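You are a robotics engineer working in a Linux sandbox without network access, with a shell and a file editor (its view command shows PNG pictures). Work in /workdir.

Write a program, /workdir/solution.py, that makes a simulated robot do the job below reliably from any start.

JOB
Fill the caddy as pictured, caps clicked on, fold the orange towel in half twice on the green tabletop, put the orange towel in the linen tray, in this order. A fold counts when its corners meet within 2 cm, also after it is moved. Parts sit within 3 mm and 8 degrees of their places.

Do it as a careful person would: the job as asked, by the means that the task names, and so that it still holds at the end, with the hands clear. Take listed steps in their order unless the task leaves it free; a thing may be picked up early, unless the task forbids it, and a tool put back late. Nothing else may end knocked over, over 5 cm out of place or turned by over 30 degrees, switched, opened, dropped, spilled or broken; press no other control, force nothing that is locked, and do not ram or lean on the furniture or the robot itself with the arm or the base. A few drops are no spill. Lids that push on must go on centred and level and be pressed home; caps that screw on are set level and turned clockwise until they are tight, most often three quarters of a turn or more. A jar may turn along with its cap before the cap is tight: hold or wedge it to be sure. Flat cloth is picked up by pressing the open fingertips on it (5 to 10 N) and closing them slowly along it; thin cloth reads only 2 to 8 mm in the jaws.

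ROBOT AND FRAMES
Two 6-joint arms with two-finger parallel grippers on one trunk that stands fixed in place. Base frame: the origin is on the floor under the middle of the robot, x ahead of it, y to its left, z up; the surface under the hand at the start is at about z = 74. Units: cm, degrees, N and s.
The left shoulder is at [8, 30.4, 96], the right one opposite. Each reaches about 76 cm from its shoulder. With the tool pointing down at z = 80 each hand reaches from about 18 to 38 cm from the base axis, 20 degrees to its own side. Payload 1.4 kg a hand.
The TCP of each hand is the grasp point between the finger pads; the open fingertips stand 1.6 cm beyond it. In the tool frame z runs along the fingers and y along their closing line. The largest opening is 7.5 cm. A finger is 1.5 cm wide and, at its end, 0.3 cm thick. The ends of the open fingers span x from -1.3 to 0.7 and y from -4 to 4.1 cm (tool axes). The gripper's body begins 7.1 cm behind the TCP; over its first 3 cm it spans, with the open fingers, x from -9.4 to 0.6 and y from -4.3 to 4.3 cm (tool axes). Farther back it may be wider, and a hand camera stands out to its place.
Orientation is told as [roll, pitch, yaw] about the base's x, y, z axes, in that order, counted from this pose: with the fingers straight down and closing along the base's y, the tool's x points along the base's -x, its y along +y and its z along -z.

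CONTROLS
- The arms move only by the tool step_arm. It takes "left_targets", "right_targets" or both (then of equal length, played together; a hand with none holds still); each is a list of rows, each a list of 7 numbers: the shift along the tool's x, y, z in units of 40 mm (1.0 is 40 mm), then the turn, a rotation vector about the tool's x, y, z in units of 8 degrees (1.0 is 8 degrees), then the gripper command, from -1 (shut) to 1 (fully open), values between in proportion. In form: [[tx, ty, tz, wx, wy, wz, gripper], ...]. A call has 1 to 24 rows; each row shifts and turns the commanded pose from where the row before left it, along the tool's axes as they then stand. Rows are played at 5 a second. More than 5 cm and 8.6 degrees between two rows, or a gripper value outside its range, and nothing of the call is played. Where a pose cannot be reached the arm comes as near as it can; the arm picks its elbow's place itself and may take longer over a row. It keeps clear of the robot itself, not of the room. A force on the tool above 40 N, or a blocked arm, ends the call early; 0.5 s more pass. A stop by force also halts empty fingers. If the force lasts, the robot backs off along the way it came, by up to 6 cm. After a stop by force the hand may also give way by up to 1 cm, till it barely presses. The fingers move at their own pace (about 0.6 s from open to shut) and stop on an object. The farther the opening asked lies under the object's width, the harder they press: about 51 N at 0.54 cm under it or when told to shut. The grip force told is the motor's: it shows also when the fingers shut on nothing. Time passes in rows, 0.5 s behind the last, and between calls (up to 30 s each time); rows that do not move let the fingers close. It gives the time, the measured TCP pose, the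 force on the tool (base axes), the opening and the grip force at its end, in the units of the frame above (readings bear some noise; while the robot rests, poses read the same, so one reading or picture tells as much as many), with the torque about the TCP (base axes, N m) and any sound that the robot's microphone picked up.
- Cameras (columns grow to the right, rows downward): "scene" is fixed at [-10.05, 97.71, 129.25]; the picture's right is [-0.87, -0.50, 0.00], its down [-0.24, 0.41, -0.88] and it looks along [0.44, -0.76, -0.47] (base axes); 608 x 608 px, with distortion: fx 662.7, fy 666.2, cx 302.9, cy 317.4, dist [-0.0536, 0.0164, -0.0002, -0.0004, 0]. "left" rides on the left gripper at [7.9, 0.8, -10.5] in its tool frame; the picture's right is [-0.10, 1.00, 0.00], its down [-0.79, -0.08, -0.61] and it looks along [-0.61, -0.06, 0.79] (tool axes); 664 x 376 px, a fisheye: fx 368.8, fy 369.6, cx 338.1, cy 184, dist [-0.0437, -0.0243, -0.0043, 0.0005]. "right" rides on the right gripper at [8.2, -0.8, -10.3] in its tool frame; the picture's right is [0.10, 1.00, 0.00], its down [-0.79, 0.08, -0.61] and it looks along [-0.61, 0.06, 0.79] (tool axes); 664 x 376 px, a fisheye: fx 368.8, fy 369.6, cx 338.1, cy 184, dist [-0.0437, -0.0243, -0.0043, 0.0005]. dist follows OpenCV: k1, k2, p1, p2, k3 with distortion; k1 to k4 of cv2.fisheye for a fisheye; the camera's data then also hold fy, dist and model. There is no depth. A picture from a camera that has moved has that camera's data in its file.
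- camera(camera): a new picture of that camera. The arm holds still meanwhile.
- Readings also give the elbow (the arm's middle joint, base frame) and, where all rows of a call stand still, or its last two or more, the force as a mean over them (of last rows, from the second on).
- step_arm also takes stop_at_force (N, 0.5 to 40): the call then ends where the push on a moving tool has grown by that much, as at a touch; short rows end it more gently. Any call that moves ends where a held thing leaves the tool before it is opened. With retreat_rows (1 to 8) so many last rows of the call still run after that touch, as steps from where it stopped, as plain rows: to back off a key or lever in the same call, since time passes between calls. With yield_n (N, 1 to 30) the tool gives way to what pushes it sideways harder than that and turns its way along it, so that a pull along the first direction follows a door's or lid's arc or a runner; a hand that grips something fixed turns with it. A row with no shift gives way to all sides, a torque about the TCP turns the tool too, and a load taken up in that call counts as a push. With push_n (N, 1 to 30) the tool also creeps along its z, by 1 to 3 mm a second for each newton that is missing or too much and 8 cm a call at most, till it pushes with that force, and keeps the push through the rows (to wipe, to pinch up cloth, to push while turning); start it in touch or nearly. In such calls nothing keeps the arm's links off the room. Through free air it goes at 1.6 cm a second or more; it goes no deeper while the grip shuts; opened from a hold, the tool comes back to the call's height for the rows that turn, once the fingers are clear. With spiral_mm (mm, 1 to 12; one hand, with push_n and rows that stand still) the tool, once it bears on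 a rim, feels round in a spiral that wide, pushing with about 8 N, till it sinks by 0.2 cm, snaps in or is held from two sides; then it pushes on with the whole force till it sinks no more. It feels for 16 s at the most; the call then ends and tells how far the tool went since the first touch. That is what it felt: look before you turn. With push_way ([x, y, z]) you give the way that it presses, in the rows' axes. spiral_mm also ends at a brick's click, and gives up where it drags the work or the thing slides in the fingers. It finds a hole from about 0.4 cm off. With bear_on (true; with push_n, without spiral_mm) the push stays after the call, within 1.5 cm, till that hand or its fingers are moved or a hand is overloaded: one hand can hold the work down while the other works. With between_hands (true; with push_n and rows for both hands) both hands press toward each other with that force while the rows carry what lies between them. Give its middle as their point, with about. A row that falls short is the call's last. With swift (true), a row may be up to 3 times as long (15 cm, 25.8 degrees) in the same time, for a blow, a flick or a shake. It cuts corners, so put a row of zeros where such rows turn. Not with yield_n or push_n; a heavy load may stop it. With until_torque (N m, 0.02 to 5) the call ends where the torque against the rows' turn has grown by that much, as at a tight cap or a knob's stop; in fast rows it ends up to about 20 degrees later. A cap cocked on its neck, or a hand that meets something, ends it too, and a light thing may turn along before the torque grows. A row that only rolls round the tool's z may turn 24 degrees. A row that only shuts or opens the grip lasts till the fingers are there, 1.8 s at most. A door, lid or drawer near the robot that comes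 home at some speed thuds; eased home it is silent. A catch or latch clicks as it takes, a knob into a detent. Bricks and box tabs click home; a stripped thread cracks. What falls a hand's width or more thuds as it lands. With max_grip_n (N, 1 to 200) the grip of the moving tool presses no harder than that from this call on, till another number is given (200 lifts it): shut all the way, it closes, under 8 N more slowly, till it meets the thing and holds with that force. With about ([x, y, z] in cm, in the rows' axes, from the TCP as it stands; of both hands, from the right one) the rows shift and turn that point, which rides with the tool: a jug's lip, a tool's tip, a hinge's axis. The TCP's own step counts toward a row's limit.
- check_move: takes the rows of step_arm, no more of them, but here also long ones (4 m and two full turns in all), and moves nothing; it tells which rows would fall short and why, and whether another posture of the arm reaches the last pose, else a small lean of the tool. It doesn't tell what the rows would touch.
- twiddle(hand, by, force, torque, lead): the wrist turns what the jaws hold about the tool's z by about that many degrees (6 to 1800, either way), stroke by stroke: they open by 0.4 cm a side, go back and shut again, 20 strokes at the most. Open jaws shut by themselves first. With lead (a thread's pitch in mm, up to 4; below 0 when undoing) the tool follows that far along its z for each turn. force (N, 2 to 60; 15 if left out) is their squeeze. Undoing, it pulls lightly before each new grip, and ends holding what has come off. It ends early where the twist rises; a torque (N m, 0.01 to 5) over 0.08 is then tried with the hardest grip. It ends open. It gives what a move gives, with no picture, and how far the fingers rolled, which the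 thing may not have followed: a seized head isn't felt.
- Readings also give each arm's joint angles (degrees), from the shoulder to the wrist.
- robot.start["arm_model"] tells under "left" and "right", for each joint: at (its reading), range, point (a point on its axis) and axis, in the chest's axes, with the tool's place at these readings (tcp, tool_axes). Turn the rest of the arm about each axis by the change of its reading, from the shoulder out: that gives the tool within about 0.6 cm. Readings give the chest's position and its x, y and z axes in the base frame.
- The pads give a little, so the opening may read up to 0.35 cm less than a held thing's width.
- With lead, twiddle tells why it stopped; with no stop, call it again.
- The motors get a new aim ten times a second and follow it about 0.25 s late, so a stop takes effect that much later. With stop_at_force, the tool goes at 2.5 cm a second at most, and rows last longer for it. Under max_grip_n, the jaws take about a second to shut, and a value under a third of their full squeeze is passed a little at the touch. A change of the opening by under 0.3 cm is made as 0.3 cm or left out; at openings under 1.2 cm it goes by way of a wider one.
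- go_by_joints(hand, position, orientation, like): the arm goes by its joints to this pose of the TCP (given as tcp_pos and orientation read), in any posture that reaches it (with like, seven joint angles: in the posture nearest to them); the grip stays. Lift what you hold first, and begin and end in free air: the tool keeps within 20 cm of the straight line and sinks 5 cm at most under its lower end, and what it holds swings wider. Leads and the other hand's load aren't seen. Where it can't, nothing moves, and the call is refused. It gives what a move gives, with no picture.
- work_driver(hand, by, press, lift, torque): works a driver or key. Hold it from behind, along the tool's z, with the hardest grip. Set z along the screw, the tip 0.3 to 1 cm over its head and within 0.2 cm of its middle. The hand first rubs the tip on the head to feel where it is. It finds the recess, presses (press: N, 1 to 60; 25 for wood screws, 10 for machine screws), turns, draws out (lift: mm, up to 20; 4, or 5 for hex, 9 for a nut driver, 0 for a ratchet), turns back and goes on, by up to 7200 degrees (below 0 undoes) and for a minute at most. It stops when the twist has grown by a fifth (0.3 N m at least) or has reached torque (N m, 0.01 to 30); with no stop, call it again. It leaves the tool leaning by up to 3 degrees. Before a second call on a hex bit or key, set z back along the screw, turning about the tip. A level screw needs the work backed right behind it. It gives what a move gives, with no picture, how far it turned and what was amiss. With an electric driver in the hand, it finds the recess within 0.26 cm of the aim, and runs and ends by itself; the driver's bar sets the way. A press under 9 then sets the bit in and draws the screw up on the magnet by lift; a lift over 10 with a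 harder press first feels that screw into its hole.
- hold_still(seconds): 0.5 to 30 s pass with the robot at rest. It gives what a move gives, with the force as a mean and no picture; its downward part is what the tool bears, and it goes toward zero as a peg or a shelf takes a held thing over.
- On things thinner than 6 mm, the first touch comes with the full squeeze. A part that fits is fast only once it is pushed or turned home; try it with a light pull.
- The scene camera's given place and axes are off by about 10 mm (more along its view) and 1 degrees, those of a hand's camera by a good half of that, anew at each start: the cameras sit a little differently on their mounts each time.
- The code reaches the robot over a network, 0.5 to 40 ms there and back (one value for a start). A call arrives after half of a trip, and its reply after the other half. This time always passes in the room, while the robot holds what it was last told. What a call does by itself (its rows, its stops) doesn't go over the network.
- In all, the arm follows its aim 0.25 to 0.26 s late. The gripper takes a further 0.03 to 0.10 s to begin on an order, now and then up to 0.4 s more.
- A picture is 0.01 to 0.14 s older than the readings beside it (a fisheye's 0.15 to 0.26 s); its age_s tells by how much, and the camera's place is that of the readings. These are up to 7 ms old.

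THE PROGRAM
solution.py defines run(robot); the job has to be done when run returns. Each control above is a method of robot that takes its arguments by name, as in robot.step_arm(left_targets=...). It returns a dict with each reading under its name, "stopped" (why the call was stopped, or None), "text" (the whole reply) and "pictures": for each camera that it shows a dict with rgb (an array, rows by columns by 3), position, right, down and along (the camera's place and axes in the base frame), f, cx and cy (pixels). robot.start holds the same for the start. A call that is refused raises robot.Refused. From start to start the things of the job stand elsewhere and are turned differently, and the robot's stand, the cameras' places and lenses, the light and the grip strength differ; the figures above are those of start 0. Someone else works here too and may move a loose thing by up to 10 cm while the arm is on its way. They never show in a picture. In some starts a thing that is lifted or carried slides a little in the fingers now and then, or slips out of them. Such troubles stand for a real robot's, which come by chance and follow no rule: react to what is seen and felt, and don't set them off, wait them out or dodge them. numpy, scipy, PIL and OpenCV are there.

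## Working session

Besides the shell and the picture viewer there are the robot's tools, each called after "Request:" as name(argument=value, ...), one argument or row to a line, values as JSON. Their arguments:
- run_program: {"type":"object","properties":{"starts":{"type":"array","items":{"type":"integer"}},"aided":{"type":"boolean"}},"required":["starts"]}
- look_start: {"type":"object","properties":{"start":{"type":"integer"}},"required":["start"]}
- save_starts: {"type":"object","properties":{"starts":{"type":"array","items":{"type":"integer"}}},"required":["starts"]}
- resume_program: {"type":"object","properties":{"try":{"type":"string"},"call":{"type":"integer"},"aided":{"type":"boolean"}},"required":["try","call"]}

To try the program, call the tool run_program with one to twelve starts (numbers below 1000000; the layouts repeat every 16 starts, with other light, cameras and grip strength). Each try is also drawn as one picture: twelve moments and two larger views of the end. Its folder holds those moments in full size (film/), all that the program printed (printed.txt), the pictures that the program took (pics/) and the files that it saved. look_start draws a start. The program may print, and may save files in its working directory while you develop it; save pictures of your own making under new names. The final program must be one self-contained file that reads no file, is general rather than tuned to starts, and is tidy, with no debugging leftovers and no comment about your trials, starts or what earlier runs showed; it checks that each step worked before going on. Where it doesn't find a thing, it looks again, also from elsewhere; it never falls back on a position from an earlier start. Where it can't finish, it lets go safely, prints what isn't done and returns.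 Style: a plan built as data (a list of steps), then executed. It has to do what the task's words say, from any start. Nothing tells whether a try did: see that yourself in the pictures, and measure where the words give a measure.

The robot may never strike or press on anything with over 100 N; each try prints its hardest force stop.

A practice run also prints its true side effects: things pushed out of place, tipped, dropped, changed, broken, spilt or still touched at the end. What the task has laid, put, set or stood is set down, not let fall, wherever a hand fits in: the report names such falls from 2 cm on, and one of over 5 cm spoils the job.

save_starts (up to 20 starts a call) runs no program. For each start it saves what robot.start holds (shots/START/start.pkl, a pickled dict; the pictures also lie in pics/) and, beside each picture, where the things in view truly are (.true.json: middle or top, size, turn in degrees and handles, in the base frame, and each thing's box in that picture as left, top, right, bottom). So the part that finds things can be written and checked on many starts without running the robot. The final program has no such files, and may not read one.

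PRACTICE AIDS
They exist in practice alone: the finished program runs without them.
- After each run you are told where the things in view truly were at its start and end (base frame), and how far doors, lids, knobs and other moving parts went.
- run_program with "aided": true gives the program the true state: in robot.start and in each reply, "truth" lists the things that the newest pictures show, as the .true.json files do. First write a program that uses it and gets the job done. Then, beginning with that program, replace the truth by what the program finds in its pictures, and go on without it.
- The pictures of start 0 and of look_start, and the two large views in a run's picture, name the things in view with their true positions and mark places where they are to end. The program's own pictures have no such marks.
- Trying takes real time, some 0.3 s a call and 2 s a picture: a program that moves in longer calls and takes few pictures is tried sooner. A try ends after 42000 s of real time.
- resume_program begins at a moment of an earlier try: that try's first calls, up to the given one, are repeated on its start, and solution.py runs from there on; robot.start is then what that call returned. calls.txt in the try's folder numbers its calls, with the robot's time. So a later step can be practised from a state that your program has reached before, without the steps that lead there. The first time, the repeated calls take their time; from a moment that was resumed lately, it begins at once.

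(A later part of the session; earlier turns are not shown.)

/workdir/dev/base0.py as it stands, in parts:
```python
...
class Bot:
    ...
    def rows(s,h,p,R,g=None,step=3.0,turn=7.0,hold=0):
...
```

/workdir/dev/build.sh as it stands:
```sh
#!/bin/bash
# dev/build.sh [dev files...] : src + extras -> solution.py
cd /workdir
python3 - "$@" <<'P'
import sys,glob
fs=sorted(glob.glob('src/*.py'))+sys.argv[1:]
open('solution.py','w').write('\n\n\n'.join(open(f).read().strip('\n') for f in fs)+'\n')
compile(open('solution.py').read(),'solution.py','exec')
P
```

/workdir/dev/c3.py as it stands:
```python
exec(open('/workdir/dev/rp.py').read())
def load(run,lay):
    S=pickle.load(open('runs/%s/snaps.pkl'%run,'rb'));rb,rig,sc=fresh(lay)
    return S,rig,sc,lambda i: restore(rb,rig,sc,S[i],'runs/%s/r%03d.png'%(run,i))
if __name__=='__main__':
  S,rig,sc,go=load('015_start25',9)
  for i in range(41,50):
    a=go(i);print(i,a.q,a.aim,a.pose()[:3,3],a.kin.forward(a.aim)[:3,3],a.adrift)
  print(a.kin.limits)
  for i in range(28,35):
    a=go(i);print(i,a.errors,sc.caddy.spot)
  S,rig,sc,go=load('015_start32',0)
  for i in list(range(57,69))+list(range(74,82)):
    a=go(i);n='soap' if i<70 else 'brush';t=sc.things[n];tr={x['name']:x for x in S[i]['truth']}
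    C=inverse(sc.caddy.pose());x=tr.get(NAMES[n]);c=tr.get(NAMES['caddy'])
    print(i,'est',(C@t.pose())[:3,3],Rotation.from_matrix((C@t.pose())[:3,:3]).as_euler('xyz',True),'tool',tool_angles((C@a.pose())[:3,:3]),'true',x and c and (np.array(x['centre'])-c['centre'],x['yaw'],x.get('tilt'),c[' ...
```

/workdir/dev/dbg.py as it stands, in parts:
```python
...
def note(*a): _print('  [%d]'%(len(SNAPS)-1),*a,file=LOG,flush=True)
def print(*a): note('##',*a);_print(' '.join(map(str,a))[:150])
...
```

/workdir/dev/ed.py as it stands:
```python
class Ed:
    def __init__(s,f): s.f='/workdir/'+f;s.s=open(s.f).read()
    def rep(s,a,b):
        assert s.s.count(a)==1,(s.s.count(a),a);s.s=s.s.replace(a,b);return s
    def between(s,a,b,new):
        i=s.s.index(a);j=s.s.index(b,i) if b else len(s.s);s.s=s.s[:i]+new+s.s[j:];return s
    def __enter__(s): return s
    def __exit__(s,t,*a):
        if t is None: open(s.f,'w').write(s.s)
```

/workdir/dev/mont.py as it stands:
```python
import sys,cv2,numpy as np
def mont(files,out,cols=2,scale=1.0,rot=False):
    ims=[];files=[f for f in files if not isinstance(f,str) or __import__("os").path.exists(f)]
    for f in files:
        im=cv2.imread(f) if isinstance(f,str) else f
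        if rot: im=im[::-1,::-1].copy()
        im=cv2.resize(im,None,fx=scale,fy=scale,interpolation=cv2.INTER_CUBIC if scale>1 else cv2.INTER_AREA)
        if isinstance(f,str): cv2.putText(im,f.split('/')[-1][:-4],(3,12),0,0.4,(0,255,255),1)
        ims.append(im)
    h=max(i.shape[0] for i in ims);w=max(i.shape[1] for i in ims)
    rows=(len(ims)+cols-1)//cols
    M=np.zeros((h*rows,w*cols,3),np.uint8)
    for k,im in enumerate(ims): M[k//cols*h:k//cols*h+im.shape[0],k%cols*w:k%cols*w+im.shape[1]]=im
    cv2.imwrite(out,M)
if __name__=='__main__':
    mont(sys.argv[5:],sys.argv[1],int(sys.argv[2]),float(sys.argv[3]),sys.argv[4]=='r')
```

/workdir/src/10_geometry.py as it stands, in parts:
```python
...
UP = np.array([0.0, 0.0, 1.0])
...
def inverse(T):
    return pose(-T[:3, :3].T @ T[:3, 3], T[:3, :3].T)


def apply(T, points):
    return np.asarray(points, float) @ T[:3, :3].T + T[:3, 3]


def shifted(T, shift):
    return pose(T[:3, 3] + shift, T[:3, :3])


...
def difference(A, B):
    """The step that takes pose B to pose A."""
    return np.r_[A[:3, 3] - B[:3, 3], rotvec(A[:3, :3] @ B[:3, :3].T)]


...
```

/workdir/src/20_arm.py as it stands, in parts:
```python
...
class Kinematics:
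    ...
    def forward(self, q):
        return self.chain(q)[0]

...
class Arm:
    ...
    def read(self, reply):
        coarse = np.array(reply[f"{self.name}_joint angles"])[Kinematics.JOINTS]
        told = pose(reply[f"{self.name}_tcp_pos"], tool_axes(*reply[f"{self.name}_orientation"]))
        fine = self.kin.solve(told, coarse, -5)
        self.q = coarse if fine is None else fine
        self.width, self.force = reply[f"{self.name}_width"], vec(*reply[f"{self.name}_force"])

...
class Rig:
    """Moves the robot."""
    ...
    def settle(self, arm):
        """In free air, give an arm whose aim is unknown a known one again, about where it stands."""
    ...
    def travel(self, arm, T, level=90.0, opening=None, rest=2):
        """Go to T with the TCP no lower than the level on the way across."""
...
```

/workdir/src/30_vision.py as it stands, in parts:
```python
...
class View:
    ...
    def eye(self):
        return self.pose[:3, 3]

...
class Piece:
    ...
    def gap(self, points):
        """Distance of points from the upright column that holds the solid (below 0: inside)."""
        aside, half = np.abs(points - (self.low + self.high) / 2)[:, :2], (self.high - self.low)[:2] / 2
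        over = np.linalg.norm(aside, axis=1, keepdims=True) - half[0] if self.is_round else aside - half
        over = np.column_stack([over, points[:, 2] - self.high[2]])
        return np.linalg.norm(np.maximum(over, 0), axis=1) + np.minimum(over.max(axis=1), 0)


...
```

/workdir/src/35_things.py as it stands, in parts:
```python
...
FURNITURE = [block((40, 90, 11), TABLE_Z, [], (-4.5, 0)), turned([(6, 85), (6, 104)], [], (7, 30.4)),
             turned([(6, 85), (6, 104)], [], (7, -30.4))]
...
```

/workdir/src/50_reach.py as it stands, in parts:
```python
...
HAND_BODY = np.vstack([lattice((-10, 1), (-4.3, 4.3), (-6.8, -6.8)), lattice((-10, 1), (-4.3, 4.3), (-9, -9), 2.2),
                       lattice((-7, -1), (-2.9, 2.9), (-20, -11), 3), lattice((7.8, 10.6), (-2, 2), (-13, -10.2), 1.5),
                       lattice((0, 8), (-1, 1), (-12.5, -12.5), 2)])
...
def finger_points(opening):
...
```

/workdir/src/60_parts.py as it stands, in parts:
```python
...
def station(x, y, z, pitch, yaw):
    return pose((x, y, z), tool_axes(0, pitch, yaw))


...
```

```bash
cd /workdir; for r in 25 32 19 28; do echo "== $r"; grep -v "press\|bring\|REPLY t [0-9.]* {'heard': 'snap\|took\|down\|\] [a-z ]*$\|##\|ASTRAY\|^[a-z]" runs/016_start$r/log.txt | cut -c1-125 | sed 's/caddy \[.*//; s/  */ /g' | awk '/TRUE/{printf "%s\n",$0;next}{printf "%s |",$0}' | cut -c1-900; done; grep -A22 -m1 ASTRAY runs/016_start19/log.txt | cut -c1-300
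```

```text
== 25
 [9] peck (0, 0) [0.3 0.16 3.23] [-0.57 0.1 0.49] seen [-0.16 0.01 0.3 ] 0.9 [-6.7 0. -0.8] | [10] check [-0.3 0.03 0.14] 1.0 [ 1. -0. 0.02] False | [10] TRUE rel [3.1 7.2 4.2] 0 
 [17] peck (0, 0) [0.27 0.11 3.31] [0.06 0.11 0.89] seen [ 0.25 -0.04 0.99] 1.9 [1.8 0.9 0.5] | [18] check [-0.33 0.02 0.07] 0.7 [ 1. -0. -0.01] False | [18] TRUE rel [3.3 1.1 4.2] 0 
 [25] peck (0, 0) [0.24 0.07 3.32] [-0.44 0.12 0.58] seen [-0.28 0. 0.31] 2.9 [-7.4 0.2 -0.8] | [26] check [-0.2 -0.04 0.22] 1.3 [1. 0. 0.02] False | [26] TRUE rel [ 3.3 -5.2 4.2] 0 
 [33] peck (0, 0) [-0.27 0.04 2.28] [ 0.35 -0.03 0.2 ] seen [0.47 0.02 0.19] 0.9 [-6.8 -1. -0.1] | [34] check [ 0.12 0.03 -0.1 ] 1.9 [ 1. -0.02 0.03] True | [34] TRUE rel [0. 0. 5.] 0 
 [41] peck (0, 0) [-0.59 0.02 1.74] [0.17 0.03 0.21] seen [0.24 0.02 0.19] 0.6 [-3.4 0.1 3.2] | [42] check [ 0.15 0.01 -0.2 ] 0.5 [ 1. -0.02 0.01] True | [42] TRUE rel [0. 0. 5.] 0 
 [49] peck (0, 0) [-0.49 -0.13 1.85] [ 0.39 -0.03 0.1 ] seen [ 0.38 -0.01 0.08] 0.8 [-3.6 0.2 1.7] | [50] check [ 0.06 -0.04 -0.09] 0.7 [ 1. -0.02 0.01] True | [50] TRUE rel [0. 0. 5.] 0 
 [57] peck (0, 0) [-0.35 0.03 1.35] [1.19 0.18 0.93] seen [1.18 0.14 0.93] 1.2 [ 3.1 -1. 5.3] | [59] peck (0, 0.12) [-0.45 0.14 1.4 ] [-0.01 0.1 0.08] seen [-0.04 0.13 0.07] 0.6 [-0.9 -0.1 5.7] | [60] check [ 0. 0.09 -0.05] 0.8 [ 1. 0. -0.01] False | [60] TRUE rel [-3.2 1.7 0.2] 0 
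 [67] peck (0, 0) [ 0.46 -0.01 2.28] [0. 0.09 0.05] seen [0.05 0.04 0.06] 0.6 [2.8 1.6 1.6] | [68] check [ 0.08 -0.04 -0.1 ] 0.7 [ 1. -0.01 0.01] False | [68] TRUE rel [-3.1 7.8 2.6] 0 
 [75] peck (0, 0) [-0.03 0. 1.58] [ 0.32 -0.11 0.18] seen [ 0.34 -0.14 0.24] 30.8 [ 0.1 -0.3 2.8] | [76] check [ 0.04 -0.11 0.05] 1.5 [0.99 0.11 0. ] False | [76] TRUE rel [ 3.5 -9.6 0.4] 38 
== 32
 [10] peck (0, 0) [ 0.19 -0.05 2.97] [0.01 0.03 0.77] seen [ 0.13 -0.02 0.83] 1.2 [0.1 1.1 0.5] | [11] check [-0.2 -0.01 0.14] 0.0 [ 1. -0. -0.] False | [11] TRUE rel [3.2 7.2 4.2] 0 
 [18] peck (0, 0) [ 0.37 -0.18 3.22] [0.07 0.04 0.82] seen [ 0.19 -0.03 0.99] 1.9 [-2. 0.8 0.3] | [19] check [-0.27 -0.04 0.06] 1.0 [ 1. 0. -0.02] False | [19] TRUE rel [3.3 1. 4.2] 0 
 [26] peck (0, 0) [ 0.4 -0.08 3.32] [-0.16 0.03 0.72] seen [-0.25 0.01 0.77] 0.4 [-4.6 0.3 -0.2] | [27] check [-0.22 -0.07 0.15] 0.4 [ 1. -0. 0.01] False | [27] TRUE rel [ 3.2 -5.2 4.2] 0 
 [34] peck (0, 0) [-0.32 -0.13 1.75] [ 0.15 -0. -0.01] seen [ 0.13 -0.02 -0.01] 0.2 [1. 1.8 5. ] | [35] check [ 0.13 -0.01 -0.03] 0.6 [ 1. -0. 0.] True | [35] TRUE rel [0. 0. 5.] 0 
 [42] peck (0, 0) [-0.26 -0.04 1.95] [ 0.23 0.03 -0.09] seen [ 0.17 -0.03 -0.09] 0.3 [-4.4 0.5 3. ] | [43] check [ 0.16 -0.02 -0.08] 0.7 [ 1. -0.01 -0. ] True | [43] TRUE rel [0. 0. 5.] 0 
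 [50] peck (0, 0) [-0.38 -0.21 1.62] [ 0.16 0.03 -0.06] seen [ 0.17 -0.01 -0.05] 0.7 [-0.5 -0.1 4.8] | [51] check [-0.03 0.02 0.06] 0.3 [ 1. 0. -0.] True | [51] TRUE rel [0. 0. 5.] 0 
 [58] peck (0, 0) [-0.35 0.05 1.56] [1.67 0.54 0.78] seen [1.72 0.49 1.05] 3.0 [-2.2 -1.9 8.8] | [60] peck (0, 0.12) [-0.35 0.17 1.59] [1.51 0.7 0.82] seen [1.59 0.64 1.09] 1.8 [0.8 0.7 9.3] | [62] peck (0, -0.12) [-0.38 -0.11 1.39] [0.07 0.05 0.49] seen [0.07 0.06 0.53] 0.1 [-3.2 0.6 14.8] | [64] peck (0.25, 0) [-0.01 -0.04 1.55] [1.66 0.37 0.92] seen [1.73 0.28 1.09] 2.3 [-1.4 -0.3 8.6] | [66] peck (-0.25, 0) [-0.45 -0. 1.59] [0.01 0.22 0.45] seen [0.05 0.16 0.5 ] 0.5 [-3.2 0.3 13.6] | [68] peck (0, 0.25) [-0.4 0.26 1.57] [1.26 0.72 0.9 ] seen [1.32 0.66 0.95] 3.0 [ 0.2 -0.5 8.2] | [70] peck (0, -0.25) [-0.64 -0.3 1.37] [1.45 0.01 0.87] seen [ 1.39 -0.03 1.12] 2.4 [ 0. 0.7 10.3] | [78] peck (0, 0) [-0.32 -0.01 1.53] [1.02 0.28 0.75] seen [1.06 0.2 0.95] 1.5 [-2.8 -1.5 10. ] | [80] peck (0, 0.12) [-0.36 0.06 1.42] [1.28 0.58 0.92] seen [1.3 0.5 1.05] 2.1 [-1.4 -1. 9. ] | [82] peck (0, -
 [90] peck (0, 0) [0.4 0.31 2.08] [1.61 0.39 0.75] seen [1.67 0.39 0.82] 3.2 [-1.3 -0.9 8.7] | [92] peck (0, 0.12) [0.04 0.38 2.01] [1.47 0.45 0.74] seen [1.5 0.53 0.79] 3.3 [-0.3 0.4 8.3] | [94] peck (0, -0.12) [0.19 0.07 2.04] [1.19 0.04 0.82] seen [ 1.25 -0.01 0.87] 2.4 [-1.8 -1.4 9.2] | [96] peck (0.25, 0) [0.9 0.26 2.02] [1.39 0.02 0.81] seen [1.41 0.04 0.85] 2.6 [ 0.2 -1.7 10.3] | [98] peck (-0.25, 0) [-0.39 0.19 1.68] [1. 0.25 0.83] seen [1.07 0.36 0.89] 3.0 [-1.5 -0.4 10.6] | [100] peck (0, 0.25) [0.23 0.32 1.99] [1.3 0.6 0.9] seen [1.38 0.66 0.98] 3.0 [-4.2 1. 13.3] | [102] peck (0, -0.25) [-0.69 -0.36 1.4 ] [-0.4 -0.25 0.84] seen [-0.35 -0.22 0.91] 0.9 [-6.7 1.3 21.4] | [110] peck (0, 0) [0.71 0.17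 2.04] [1.21 0.09 0.72] seen [1.23 0.05 0.92] 1.9 [-0.9 -0.3 10. ] | [112] peck (0, 0.12) [0.34 0.45 1.93] [1.4 0.43 0.78] seen [1.46 0.54 0.85] 2.9 [-1.2 0.3 9. ] | [114] peck (0, -0
 [140] peck (0, 0) [ 0.13 -0.27 2.18] [0.11 0.03 0.2 ] seen [0.6 0.02 0.12] 3.4 [-1.2 0.4 2.8] | [141] check [ 0.05 0. -0.12] 0.5 [ 1. -0.01 -0.01] False | [141] TRUE rel [-3. 7.8 2.6] 0 
 [148] peck (0, 0) [ 0.05 -0.05 1.55] [ 0.21 -0.03 0.1 ] seen [ 0.25 -0.05 0.14] 45.9 [-0.9 -0.1 3.4] | [149] check [-0.05 0.07 -0.03] 2.7 [ 1. -0.06 -0. ] False | [149] TRUE rel [ 3.3 -9.7 0.4] 56 
== 19
 [9] peck (0, 0) [ 0.41 -0.04 3.32] [-0.07 -0.01 0.9 ] seen [-0.02 0.03 0.91] 0.2 [0.4 0.9 1.1] | [10] check [-0.18 0.02 0.16] 0.5 [1. 0. 0.01] False | [10] TRUE rel [3.2 7.2 4.2] 0 
 [17] peck (0, 0) [0.44 0.03 3.42] [0.04 0.02 0.99] seen [0.1 0.03 1. ] 1.0 [-3.9 0.1 0. ] | [18] check [-0.17 0.03 0.07] 0.2 [ 1. -0.01 0. ] False | [18] TRUE rel [3.2 1.1 4.2] 0 
 [25] peck (0, 0) [0.55 0.04 3.37] [ 0.07 -0.03 0.88] seen [0.16 0.04 0.88] 0.9 [-1.4 -0.4 0.3] | [26] check [-0.07 0.04 0.22] 1.5 [1. 0.01 0.03] False | [26] TRUE rel [ 3.3 -5.1 4.2] 0 
 [28] refused it found no way there; nothing moved | [43] peck (0, 0) [-0.48 0. 1.74] [ 0.2 -0.04 0.34] seen [0.21 0.02 0.43] 0.8 [ 2.6 -0.8 0.3] | [44] check [-0.09 0.08 0.01] 1.3 [ 1. 0. -0.02] True | [44] TRUE rel [0. 0. 5.] 0 
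 [51] peck (0, 0) [-0.55 -0.09 1.44] [0.02 0. 0.2 ] seen [-0.03 -0.03 0.19] 0.7 [3.1 1.3 7.9] | [52] check [-0. 0.07 -0.02] 0.9 [1. 0.01 0.01] False | [52] TRUE rel [-3.2 1.7 0.2] 0 
 [56] REPLY t 305.5 {'stopped in row 5 (left hand)': 'the held thing left the tool; the commanded pose is now the measured o | [65] peck (0, 0) [-0.19 -0.01 1.56] [ 0.26 -0.01 0.47] seen [0.07 0.07 0.43] 0.6 [ 4.6 -2.3 6.1] | [68] TRUE rel [-3.1 -5. 0.4] 0 
 [75] peck (0, 0) [0.35 0.08 2.08] [0.03 0.05 0.17] seen [0.1 0.05 0.15] 0.8 [0.6 0.6 2.2] | [76] check [ 0.05 0.01 -0.02] 0.3 [ 1. -0.02 -0. ] False | [76] TRUE rel [-3. 7.8 2.6] 0 
 [83] peck (0, 0) [0.03 0.03 1.62] [ 0.33 -0.1 0.14] seen [ 0.43 -0.08 0.23] 30.8 [-1.6 0.4 4. ] | [84] check [0.11 0.05 0.11] 0.9 [ 1. -0.08 0.01] False | [84] TRUE rel [ 3.4 -9.7 0.4] 41 
== 28
 [9] peck (0, 0) [ 0.32 -0.04 3.28] [-0.18 0. 0.72] seen [ 0.02 -0. 0.87] 0.6 [-11.7 0. -1.6] | [10] check [-0.05 0. 0.09] 0.3 [1. 0.01 0. ] False | [10] TRUE rel [3.4 7.2 4.2] 0 
 [18] peck (0, 0) [0.33 0.03 3.22] [0.08 0.08 0.8 ] seen [0. 0.02 0.78] 0.3 [ 1.7 -0.8 -0.1] | [19] check [-0.28 -0.04 -0.04] 1.2 [ 1. 0.01 -0.02] False | [19] TRUE rel [3.3 1. 4.2] 0 
 [26] peck (0, 0) [0.34 0.02 3.36] [ 0.07 -0.09 0.89] seen [ 0.1 -0.05 0.92] 1.1 [ 0. -0.7 1.2] | [27] check [-0.25 -0.04 0.17] 0.4 [1. 0.01 0.01] False | [27] TRUE rel [ 3.3 -5.2 4.2] 0 
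 [34] peck (0, 0) [-0.34 0.05 1.85] [ 0.28 -0.04 0.42] seen [ 0.31 -0.04 0.48] 1.3 [ 1.5 -1.5 1.1] | [35] check [ 0.08 0.03 -0.08] 0.4 [ 1. -0.01 -0. ] True | [35] TRUE rel [0. 0. 5.] 0 
 [42] peck (0, 0) [-0.35 -0.01 1.84] [ 0.27 -0.09 0.46] seen [ 0.31 -0.12 0.51] 1.7 [ 1. -1.3 0.6] | [43] check [ 0.06 -0.03 -0.14] 0.8 [ 1. -0.01 -0. ] True | [43] TRUE rel [0. 0. 5.] 0 
 [50] peck (0, 0) [-0.29 -0.02 1.78] [ 0.11 -0.01 0.1 ] seen [ 0.11 -0.02 0.04] 0.3 [ 0.8 -0.5 2.6] | [51] check [ 0.06 0.01 -0.03] 0.5 [ 1. -0.01 0. ] True | [51] TRUE rel [0. 0. 5.] 0 
 [58] peck (0, 0) [-0.47 0.05 1.41] [ 1.14 -0.05 0.88] seen [ 1.09 -0.09 0.93] 0.2 [-0.2 0.9 5.6] | [60] peck (0, 0.12) [-0.44 0.07 1.45] [1.22 0.21 0.91] seen [1.24 0.17 0.98] 2.2 [ 1.1 -0.1 9.3] | [62] peck (0, -0.12) [-0.27 -0.15 1.43] [ 1.23 -0.17 0.92] seen [ 1.22 -0.21 0.94] 2.1 [ 1.5 -0.7 6.9] | [64] peck (0.25, 0) [ 0.39 -0.03 1.72] [1.7 0.14 0.88] seen [1.76 0.19 0.88] 3.8 [0.8 1. 9.2] | [66] peck (-0.25, 0) [-0.47 -0.09 1.59] [1.06 0.07 0.82] seen [0.99 0.06 0.9 ] 2.1 [-0.6 0.8 8.1] | [68] peck (0, 0.25) [-0.07 0.26 1.36] [0.78 0.44 0.29] seen [0.76 0.42 0.29] 1.2 [0.8 0.3 7. ] | [70] check [0.91 0.32 0.78] 0.7 [ 1. 0.01 -0.01] False | [70] TRUE rel [-2.3 2.1 1.1] 0 
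 [77] peck (0, 0) [-0.66 0.03 1. ] [0.21 0.02 0.32] seen [0.08 0.09 0.33] 0.5 [ 5.2 -3.2 6.5] | [79] check [-0.02 0.1 0.01] 0.9 [ 1. -0.04 -0.01] False | [79] TRUE rel [-3.1 -5. 0.4] 0 
 [86] peck (0, 0) [0.62 0.01 2.52] [-0.05 0. 0.16] seen [ 0.06 -0.02 0.12] 1.7 [-4.1 -0.7 2.4] | [87] check [ 0.01 -0. 0. ] 0.8 [ 1. -0. 0.01] False | [87] TRUE rel [-2.9 7.8 2.6] 0 
 [94] peck (0, 0) [-0.08 -0.1 1.49] [ 0.21 -0.11 0.18] seen [ 0.2 -0.11 0.18] 30.7 [-2. 0.5 2.8] | [96] check [ 0.02 -0.02 0.05] 1.3 [ 1. 0.04 -0. ] False | [96] TRUE rel [ 3.3 -9.7 0.4] 34 
  [28] ASTRAY t: 122.4
left_tcp_pos: [20.43, 30.87, 82.52]
left_orientation: [4.6, -8.5, 87.0]
left_force: [-0.7, 1.2, 2.2]
left_ft_torque: [0.02, 0.05, -0.03]
left_width: 4.75
left_gripper_force: 0.1
left_joint angles: [-9.7, -13.2, 0.0, 152.7, 43.1, 99.3, 77.9]
left_elbow: [1.99, 29.29, 121.7]
left hand out of reach, approached as far as the arm can: row 4 (row 4: the arm would meet the robot's body; short by 0.6 cm and 0.0 degrees)
right_tcp_pos: [28.2, -33.02, 100.37]
right_orientation: [-0.1, -11.1, -0.2]
right_force: [2.2, 0.8, 1.6]
right_ft_torque: [-0.1, 0.05, -0.04]
right_width: 7.5
right_gripper_force: 0.0
right_joint angles: [-7.4, -10.8, 0.0, 108.0, 71.8, 88.7, -7.0]
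right_elbow: [3.11, -29.61, 121.9]
left joints allow a turn about the tool's z of: [60.0, 0.0]
chest position: [-0.01, -0.01, 96.0]
chest axes: [[1.0, 0.0, 0.0], [0.0, 1.0, 0.0], [0.0, 0.0, 1.0]] [array([  0.24,  18.89,   8.31, -27.54,  -0.27,   0.72])]
  [28] ## blue cap: the arm did not follow
  [28] ASTRAY t: 130.4
```

```bash
cd /workdir
grep -n -B4 -A8 "left the tool" runs/016_start19/log.txt | cut -c1-200 | head -30; python3 dev/mont.py v/a.png 3 0.7 n runs/016_start19/o05[5-9].jpg runs/016_start19/o060.jpg
cat > dev/e12.py <<'E'
def run(robot):
    rig=Rig(robot);arm=rig.left;rig.settle(arm)
    rig.travel(arm,station(26,31,95,0,0),95,4.7)
    def test(T):
        now=arm.kin.forward(arm.aim);rows=[]
        for P in (shifted(T,(95-T[2,3])*UP),T):
            d=difference(inverse(now)@P,np.eye(4));rows.append(np.r_[d[:3]/4,np.degrees(d[3:])/8,0.25].tolist());now=P
        return robot.check_move(left_targets=rows)
    r=test(station(20.4,30.9,76,-10,87));note(r);r=test(station(30.4,30.9,76,-10,87));note(r)
    out=[]
    for yaw in (0,30,60,90,120):
        for pitch in (-20,-10,0,10,20):
            lo,hi=16,30
            for k in range(5):
                x=(lo+hi)/2;r=test(station(x,31,76.2,pitch,yaw))
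                if 'row 2' in r['text']: lo=x
                else: hi=x
            out.append((yaw,pitch,hi));note(yaw,pitch,hi)
E
dev/build.sh dev/dbg.py dev/e12.py
```

```text
286-  [52] check [-0.    0.07 -0.02] 0.9 [1.   0.01 0.01] False
287-  [52] TRUE rel [-3.2  1.7  0.2] 0 caddy [50.  26.5 75.7]
288-  [52] brush
289-  [55] took 2.34 [1.41 0.56] [ -7.41 -10.53 -55.58] [ -8.   -10.    89.36] [ 0.1  -0.11 -0.07]
290:  [56] REPLY t 305.5 {'stopped in row 5 (left hand)': 'the held thing left the tool; the commanded pose is now the measured one'}
291:  [56] ## brush: stopped in row 5 (left hand): the held thing left the tool; the commanded pose is now the measured one
292-  [61] took 2.34 [2.14 0.5 ] [ -8.36 -24.96 -31.94] [ -8.   -25.    89.33] [-0.11  0.09 -0.23]
293-  [63] bring ['caddy']
294-  [65] peck (0, 0) [-0.19 -0.01  1.56] [ 0.26 -0.01  0.47] seen [0.07 0.07 0.43] 0.6 [ 4.6 -2.3  6.1]
295-  [68] check failed
296-  [68] TRUE rel [-3.1 -5.   0.4] 0 caddy [50.  26.5 75.7]
297-  [68] mug
298-  [71] took 4.83 [5.59 2.59] [  0.37 -19.93   9.98] [ -0.   -20.     0.01] [-0.27  0.07 -0.38]
299-  [73] bring ['blue bottle', 'caddy']
```

View /workdir/v/a.png

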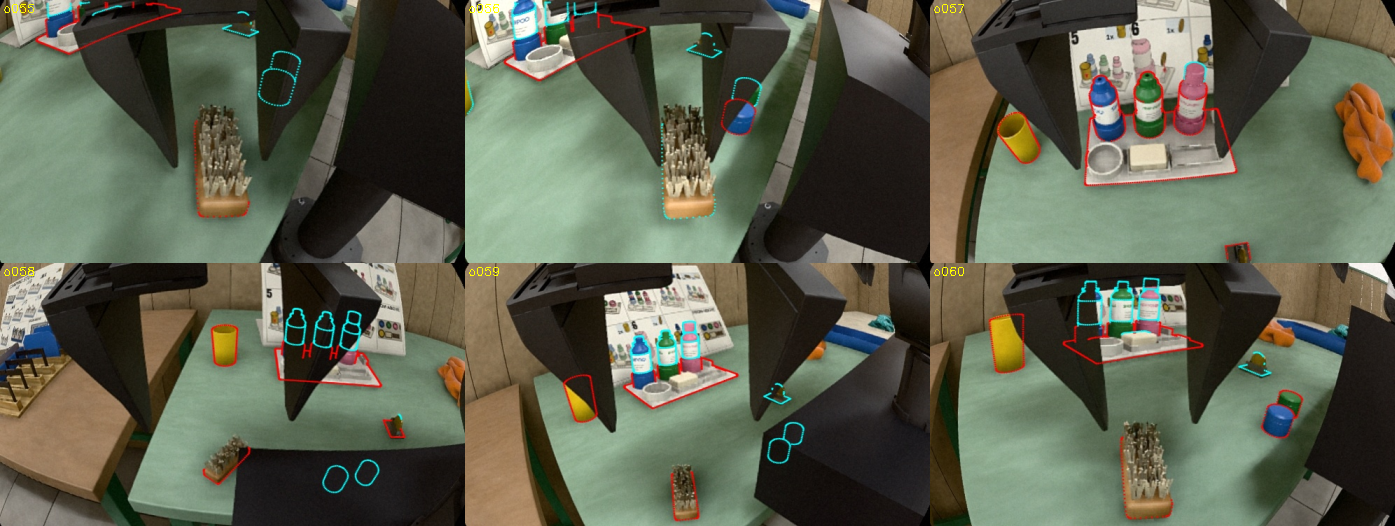

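Request:
run_program(
  starts=[19],
  aided=true,
)

```text
start 19: the program ran to its end; ended at 3 s after 129 calls; force stops 0; side effects: none; picture: runs/017_start19/film.png
truly, at the start (base frame, cm): shampoo bottle middle [37.7, 28.3, 79.1], turned 106.0 degrees; shower gel bottle middle [30.6, 25.3, 79.1], turned -142.0 degrees; conditioner bottle middle [23.1, 5.9, 79.1], turned -79.0 degrees; tooth mug middle [50.5, 47.9, 77.5], turned 121.0 degrees; guest soap middle [30.7, 37.0, 75.1], turned -88.0 degrees; small nail brush middle [21.4, 41.3, 75.2], turned -54.0 degrees; shower coin middle [31.2, 18.2, 75.8], turned -92.0 degrees; blue bottle cap middle [21.6, 31.5, 75.0], turned -120.0 degrees; green bottle cap middle [22.4, 26.7, 75.0], turned 0.0 degrees; pink bottle cap middle [32.9, 11.2, 75.0], turned -81.0 degrees; orange towel middle [49.4, -18.9, 76.1], its own corners [[45.7, -14.4, 74.2], [60.3, -21.5, 74.3], [56.8, -29.7, 74.9], [37.4, -12.3, 74.3]], 25% lying open; green tabletop top [52.0, -11.0, 74.0], turned 90.0 degrees; kit basket top [37.2, -47.9, 74.4], turned -92.0 degrees; token holder middle [31.4, 18.2, 74.7], turned -92.0 degrees; shower caddy middle [50.0, 26.5, 75.7], turned -90.0 degrees; linen tray middle [37.2, -47.9, 76.2], turned -92.0 degrees
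truly, at the end (base frame, cm): shampoo bottle middle [37.7, 28.3, 79.1], turned 106.0 degrees; shower gel bottle middle [30.6, 25.3, 79.1], turned -142.0 degrees; conditioner bottle middle [23.1, 5.9, 79.1], turned -79.0 degrees; tooth mug middle [50.5, 47.9, 77.5], turned 121.0 degrees; guest soap middle [30.7, 37.0, 75.1], turned -88.0 degrees; small nail brush middle [21.4, 41.3, 75.2], turned -54.0 degrees; shower coin middle [31.2, 18.2, 75.8], turned -92.0 degrees; blue bottle cap middle [21.6, 31.5, 75.0], turned -120.0 degrees; green bottle cap middle [22.4, 26.7, 75.0], turned 0.0 degrees; pink bottle cap middle [32.9, 11.2, 75.0], turned -81.0 degrees; orange towel middle [49.4, -18.9, 76.1], its own corners [[45.7, -14.4, 74.2], [60.3, -21.5, 74.3], [56.8, -29.7, 74.9], [37.4, -12.3, 74.3]], 25% lying open; green tabletop top [52.0, -11.0, 74.0], turned 90.0 degrees; kit basket top [37.2, -47.9, 74.4], turned -92.0 degrees; token holder middle [31.4, 18.2, 74.7], turned -92.0 degrees; shower caddy middle [50.0, 26.5, 75.7], turned -90.0 degrees; linen tray middle [37.2, -47.9, 76.2], turned -92.0 degrees
```

```bash
cd /workdir && head -2 runs/017_start19/log.txt | cut -c1-900; tail -25 runs/017_start19/log.txt | awk '{printf "%s,%s:%.1f ",$2,$3,$4}'; cat > dev/c6.py <<'E'
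exec(open('/workdir/dev/rp.py').read())
for l in open('runs/017_start19/log.txt').read().splitlines()[-25:]:
    yaw,pitch,x=map(float,l.split()[1:]);T=station(x,31,76.2,pitch,yaw)
    g=lambda P:round(min(p.gap(apply(T,P)).min() for p in FURNITURE),1)
    print(yaw,pitch,round(x,1),g(HAND_BODY),g(finger_points(4.7)),g(finger_points(7.5)),end=' | ')
E
python3 dev/c6.py
```

```text
  [-1] {'stopped': None, 'text': "left hand would fall short: row 2 (row 2: the arm would meet the robot's body; short by 6.4 cm and 0.0 degrees; no clear posture reaches the last pose from here; it does with the tool turned by [-10.0, 11.0, 2.0] degrees about the base axes)", 'left hand would fall short': "row 2 (row 2: the arm would meet the robot's body; short by 6.4 cm and 0.0 degrees; no clear posture reaches the last pose from here; it does with the tool turned by [-10.0, 11.0, 2.0] degrees about the base axes)", 'truth': [{'name': 'shampoo bottle', 'centre': [37.7, 28.3, 79.1], 'size': [3.8, 3.8, 10.2], 'yaw': 106.0, 'tilt': 0, 'foot_top_z': [74.0, 84.2]}, {'name': 'shower gel bottle', 'centre': [30.6, 25.3, 79.1], 'size': [3.8, 3.8, 10.2], 'yaw': -142.0, 'tilt': 0, 'foot_top_z': [74.0, 84.2]}, {'name': 'conditioner bottle', 'centre': [23.1, 5.9, 79.1], 'size': [3.8, 3.8, 10.2], '
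  [-1] {'stopped': None, 'text': 'every row is in reach', 'every row is in reach': '', 'truth': [{'name': 'shampoo bottle', 'centre': [37.7, 28.3, 79.1], 'size': [3.8, 3.8, 10.2], 'yaw': 106.0, 'tilt': 0, 'foot_top_z': [74.0, 84.2]}, {'name': 'shower gel bottle', 'centre': [30.6, 25.3, 79.1], 'size': [3.8, 3.8, 10.2], 'yaw': -142.0, 'tilt': 0, 'foot_top_z': [74.0, 84.2]}, {'name': 'conditioner bottle', 'centre': [23.1, 5.9, 79.1], 'size': [3.8, 3.8, 10.2], 'yaw': -79.0, 'tilt': 0, 'foot_top_z': [74.0, 84.2]}, {'name': 'tooth mug', 'centre': [50.5, 47.9, 77.5], 'size': [5.0, 4.9, 7.0], 'yaw': 121.0, 'tilt': 0, 'foot_top_z': [74.0, 81.0]}, {'name': 'guest soap', 'centre': [30.7, 37.0, 75.1], 'size': [5.0, 3.4, 2.2], 'yaw': -88.0, 'tilt': 0, 'foot_top_z': [74.0, 76.2]}, {'name': 'small nail brush', 'centre': [21.4, 41.3, 75.2], 'size': [6.4, 2.4, 2.5], 'yaw': -54.0, 'tilt': 0, 'foot_top_z':
0,-20:30.0 0,-10:27.8 0,0:23.0 0,10:20.8 0,20:18.6 30,-20:29.6 30,-10:26.9 30,0:21.7 30,10:20.4 30,20:19.1 60,-20:25.2 60,-10:23.9 60,0:20.8 60,10:20.4 60,20:19.9 90,-20:21.7 90,-10:21.7 90,0:21.7 90,10:21.7 90,20:21.7 120,-20:16.4 120,-10:25.2 120,0:25.6 120,10:26.1 120,20:26.5 0.0 -20.0 30.0 0.1 11.8 11.8 | 0.0 -10.0 27.8 0.1 10.7 10.7 | 0.0 0.0 23.0 -0.6 7.0 7.0 | 0.0 10.0 20.8 -0.9 4.5 4.5 | 0.0 20.0 18.6 -0.8 2.0 2.0 | 30.0 -20.0 29.6 0.6 9.4 8.7 | 30.0 -10.0 26.9 -0.1 7.6 6.9 | 30.0 0.0 21.7 -0.6 3.3 2.6 | 30.0 10.0 20.4 -0.7 2.8 2.1 | 30.0 20.0 19.1 -0.5 1.3 0.6 | 60.0 -20.0 25.2 0.8 4.2 3.0 | 60.0 -10.0 23.9 0.5 3.4 2.2 | 60.0 0.0 20.8 1.1 0.9 -0.3 | 60.0 10.0 20.4 1.2 1.0 -0.2 | 60.0 20.0 19.9 1.4 1.1 -0.1 | 90.0 -20.0 21.7 1.9 1.4 0.0 | 90.0 -10.0 21.7 1.9 1.4 0.0 | 90.0 0.0 21.7 1.9 1.4 0.0 | 90.0 10.0 21.7 1.9 1.4 0.0 | 90.0 20.0 21.7 1.9 1.4 0.0 | 120.0 -20.0 16.4 -2.0 -3.6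 -4.4 | 120.0 -10.0 25.2 1.6 2.7 1.5 | 120.0 0.0 25.6 1.4 2.5 1.3 | 120.0 10.0 26.1 1.1 2.5 1.3 | 120.0 20.0 26.5 1.0 2.6 1.4 | 
```

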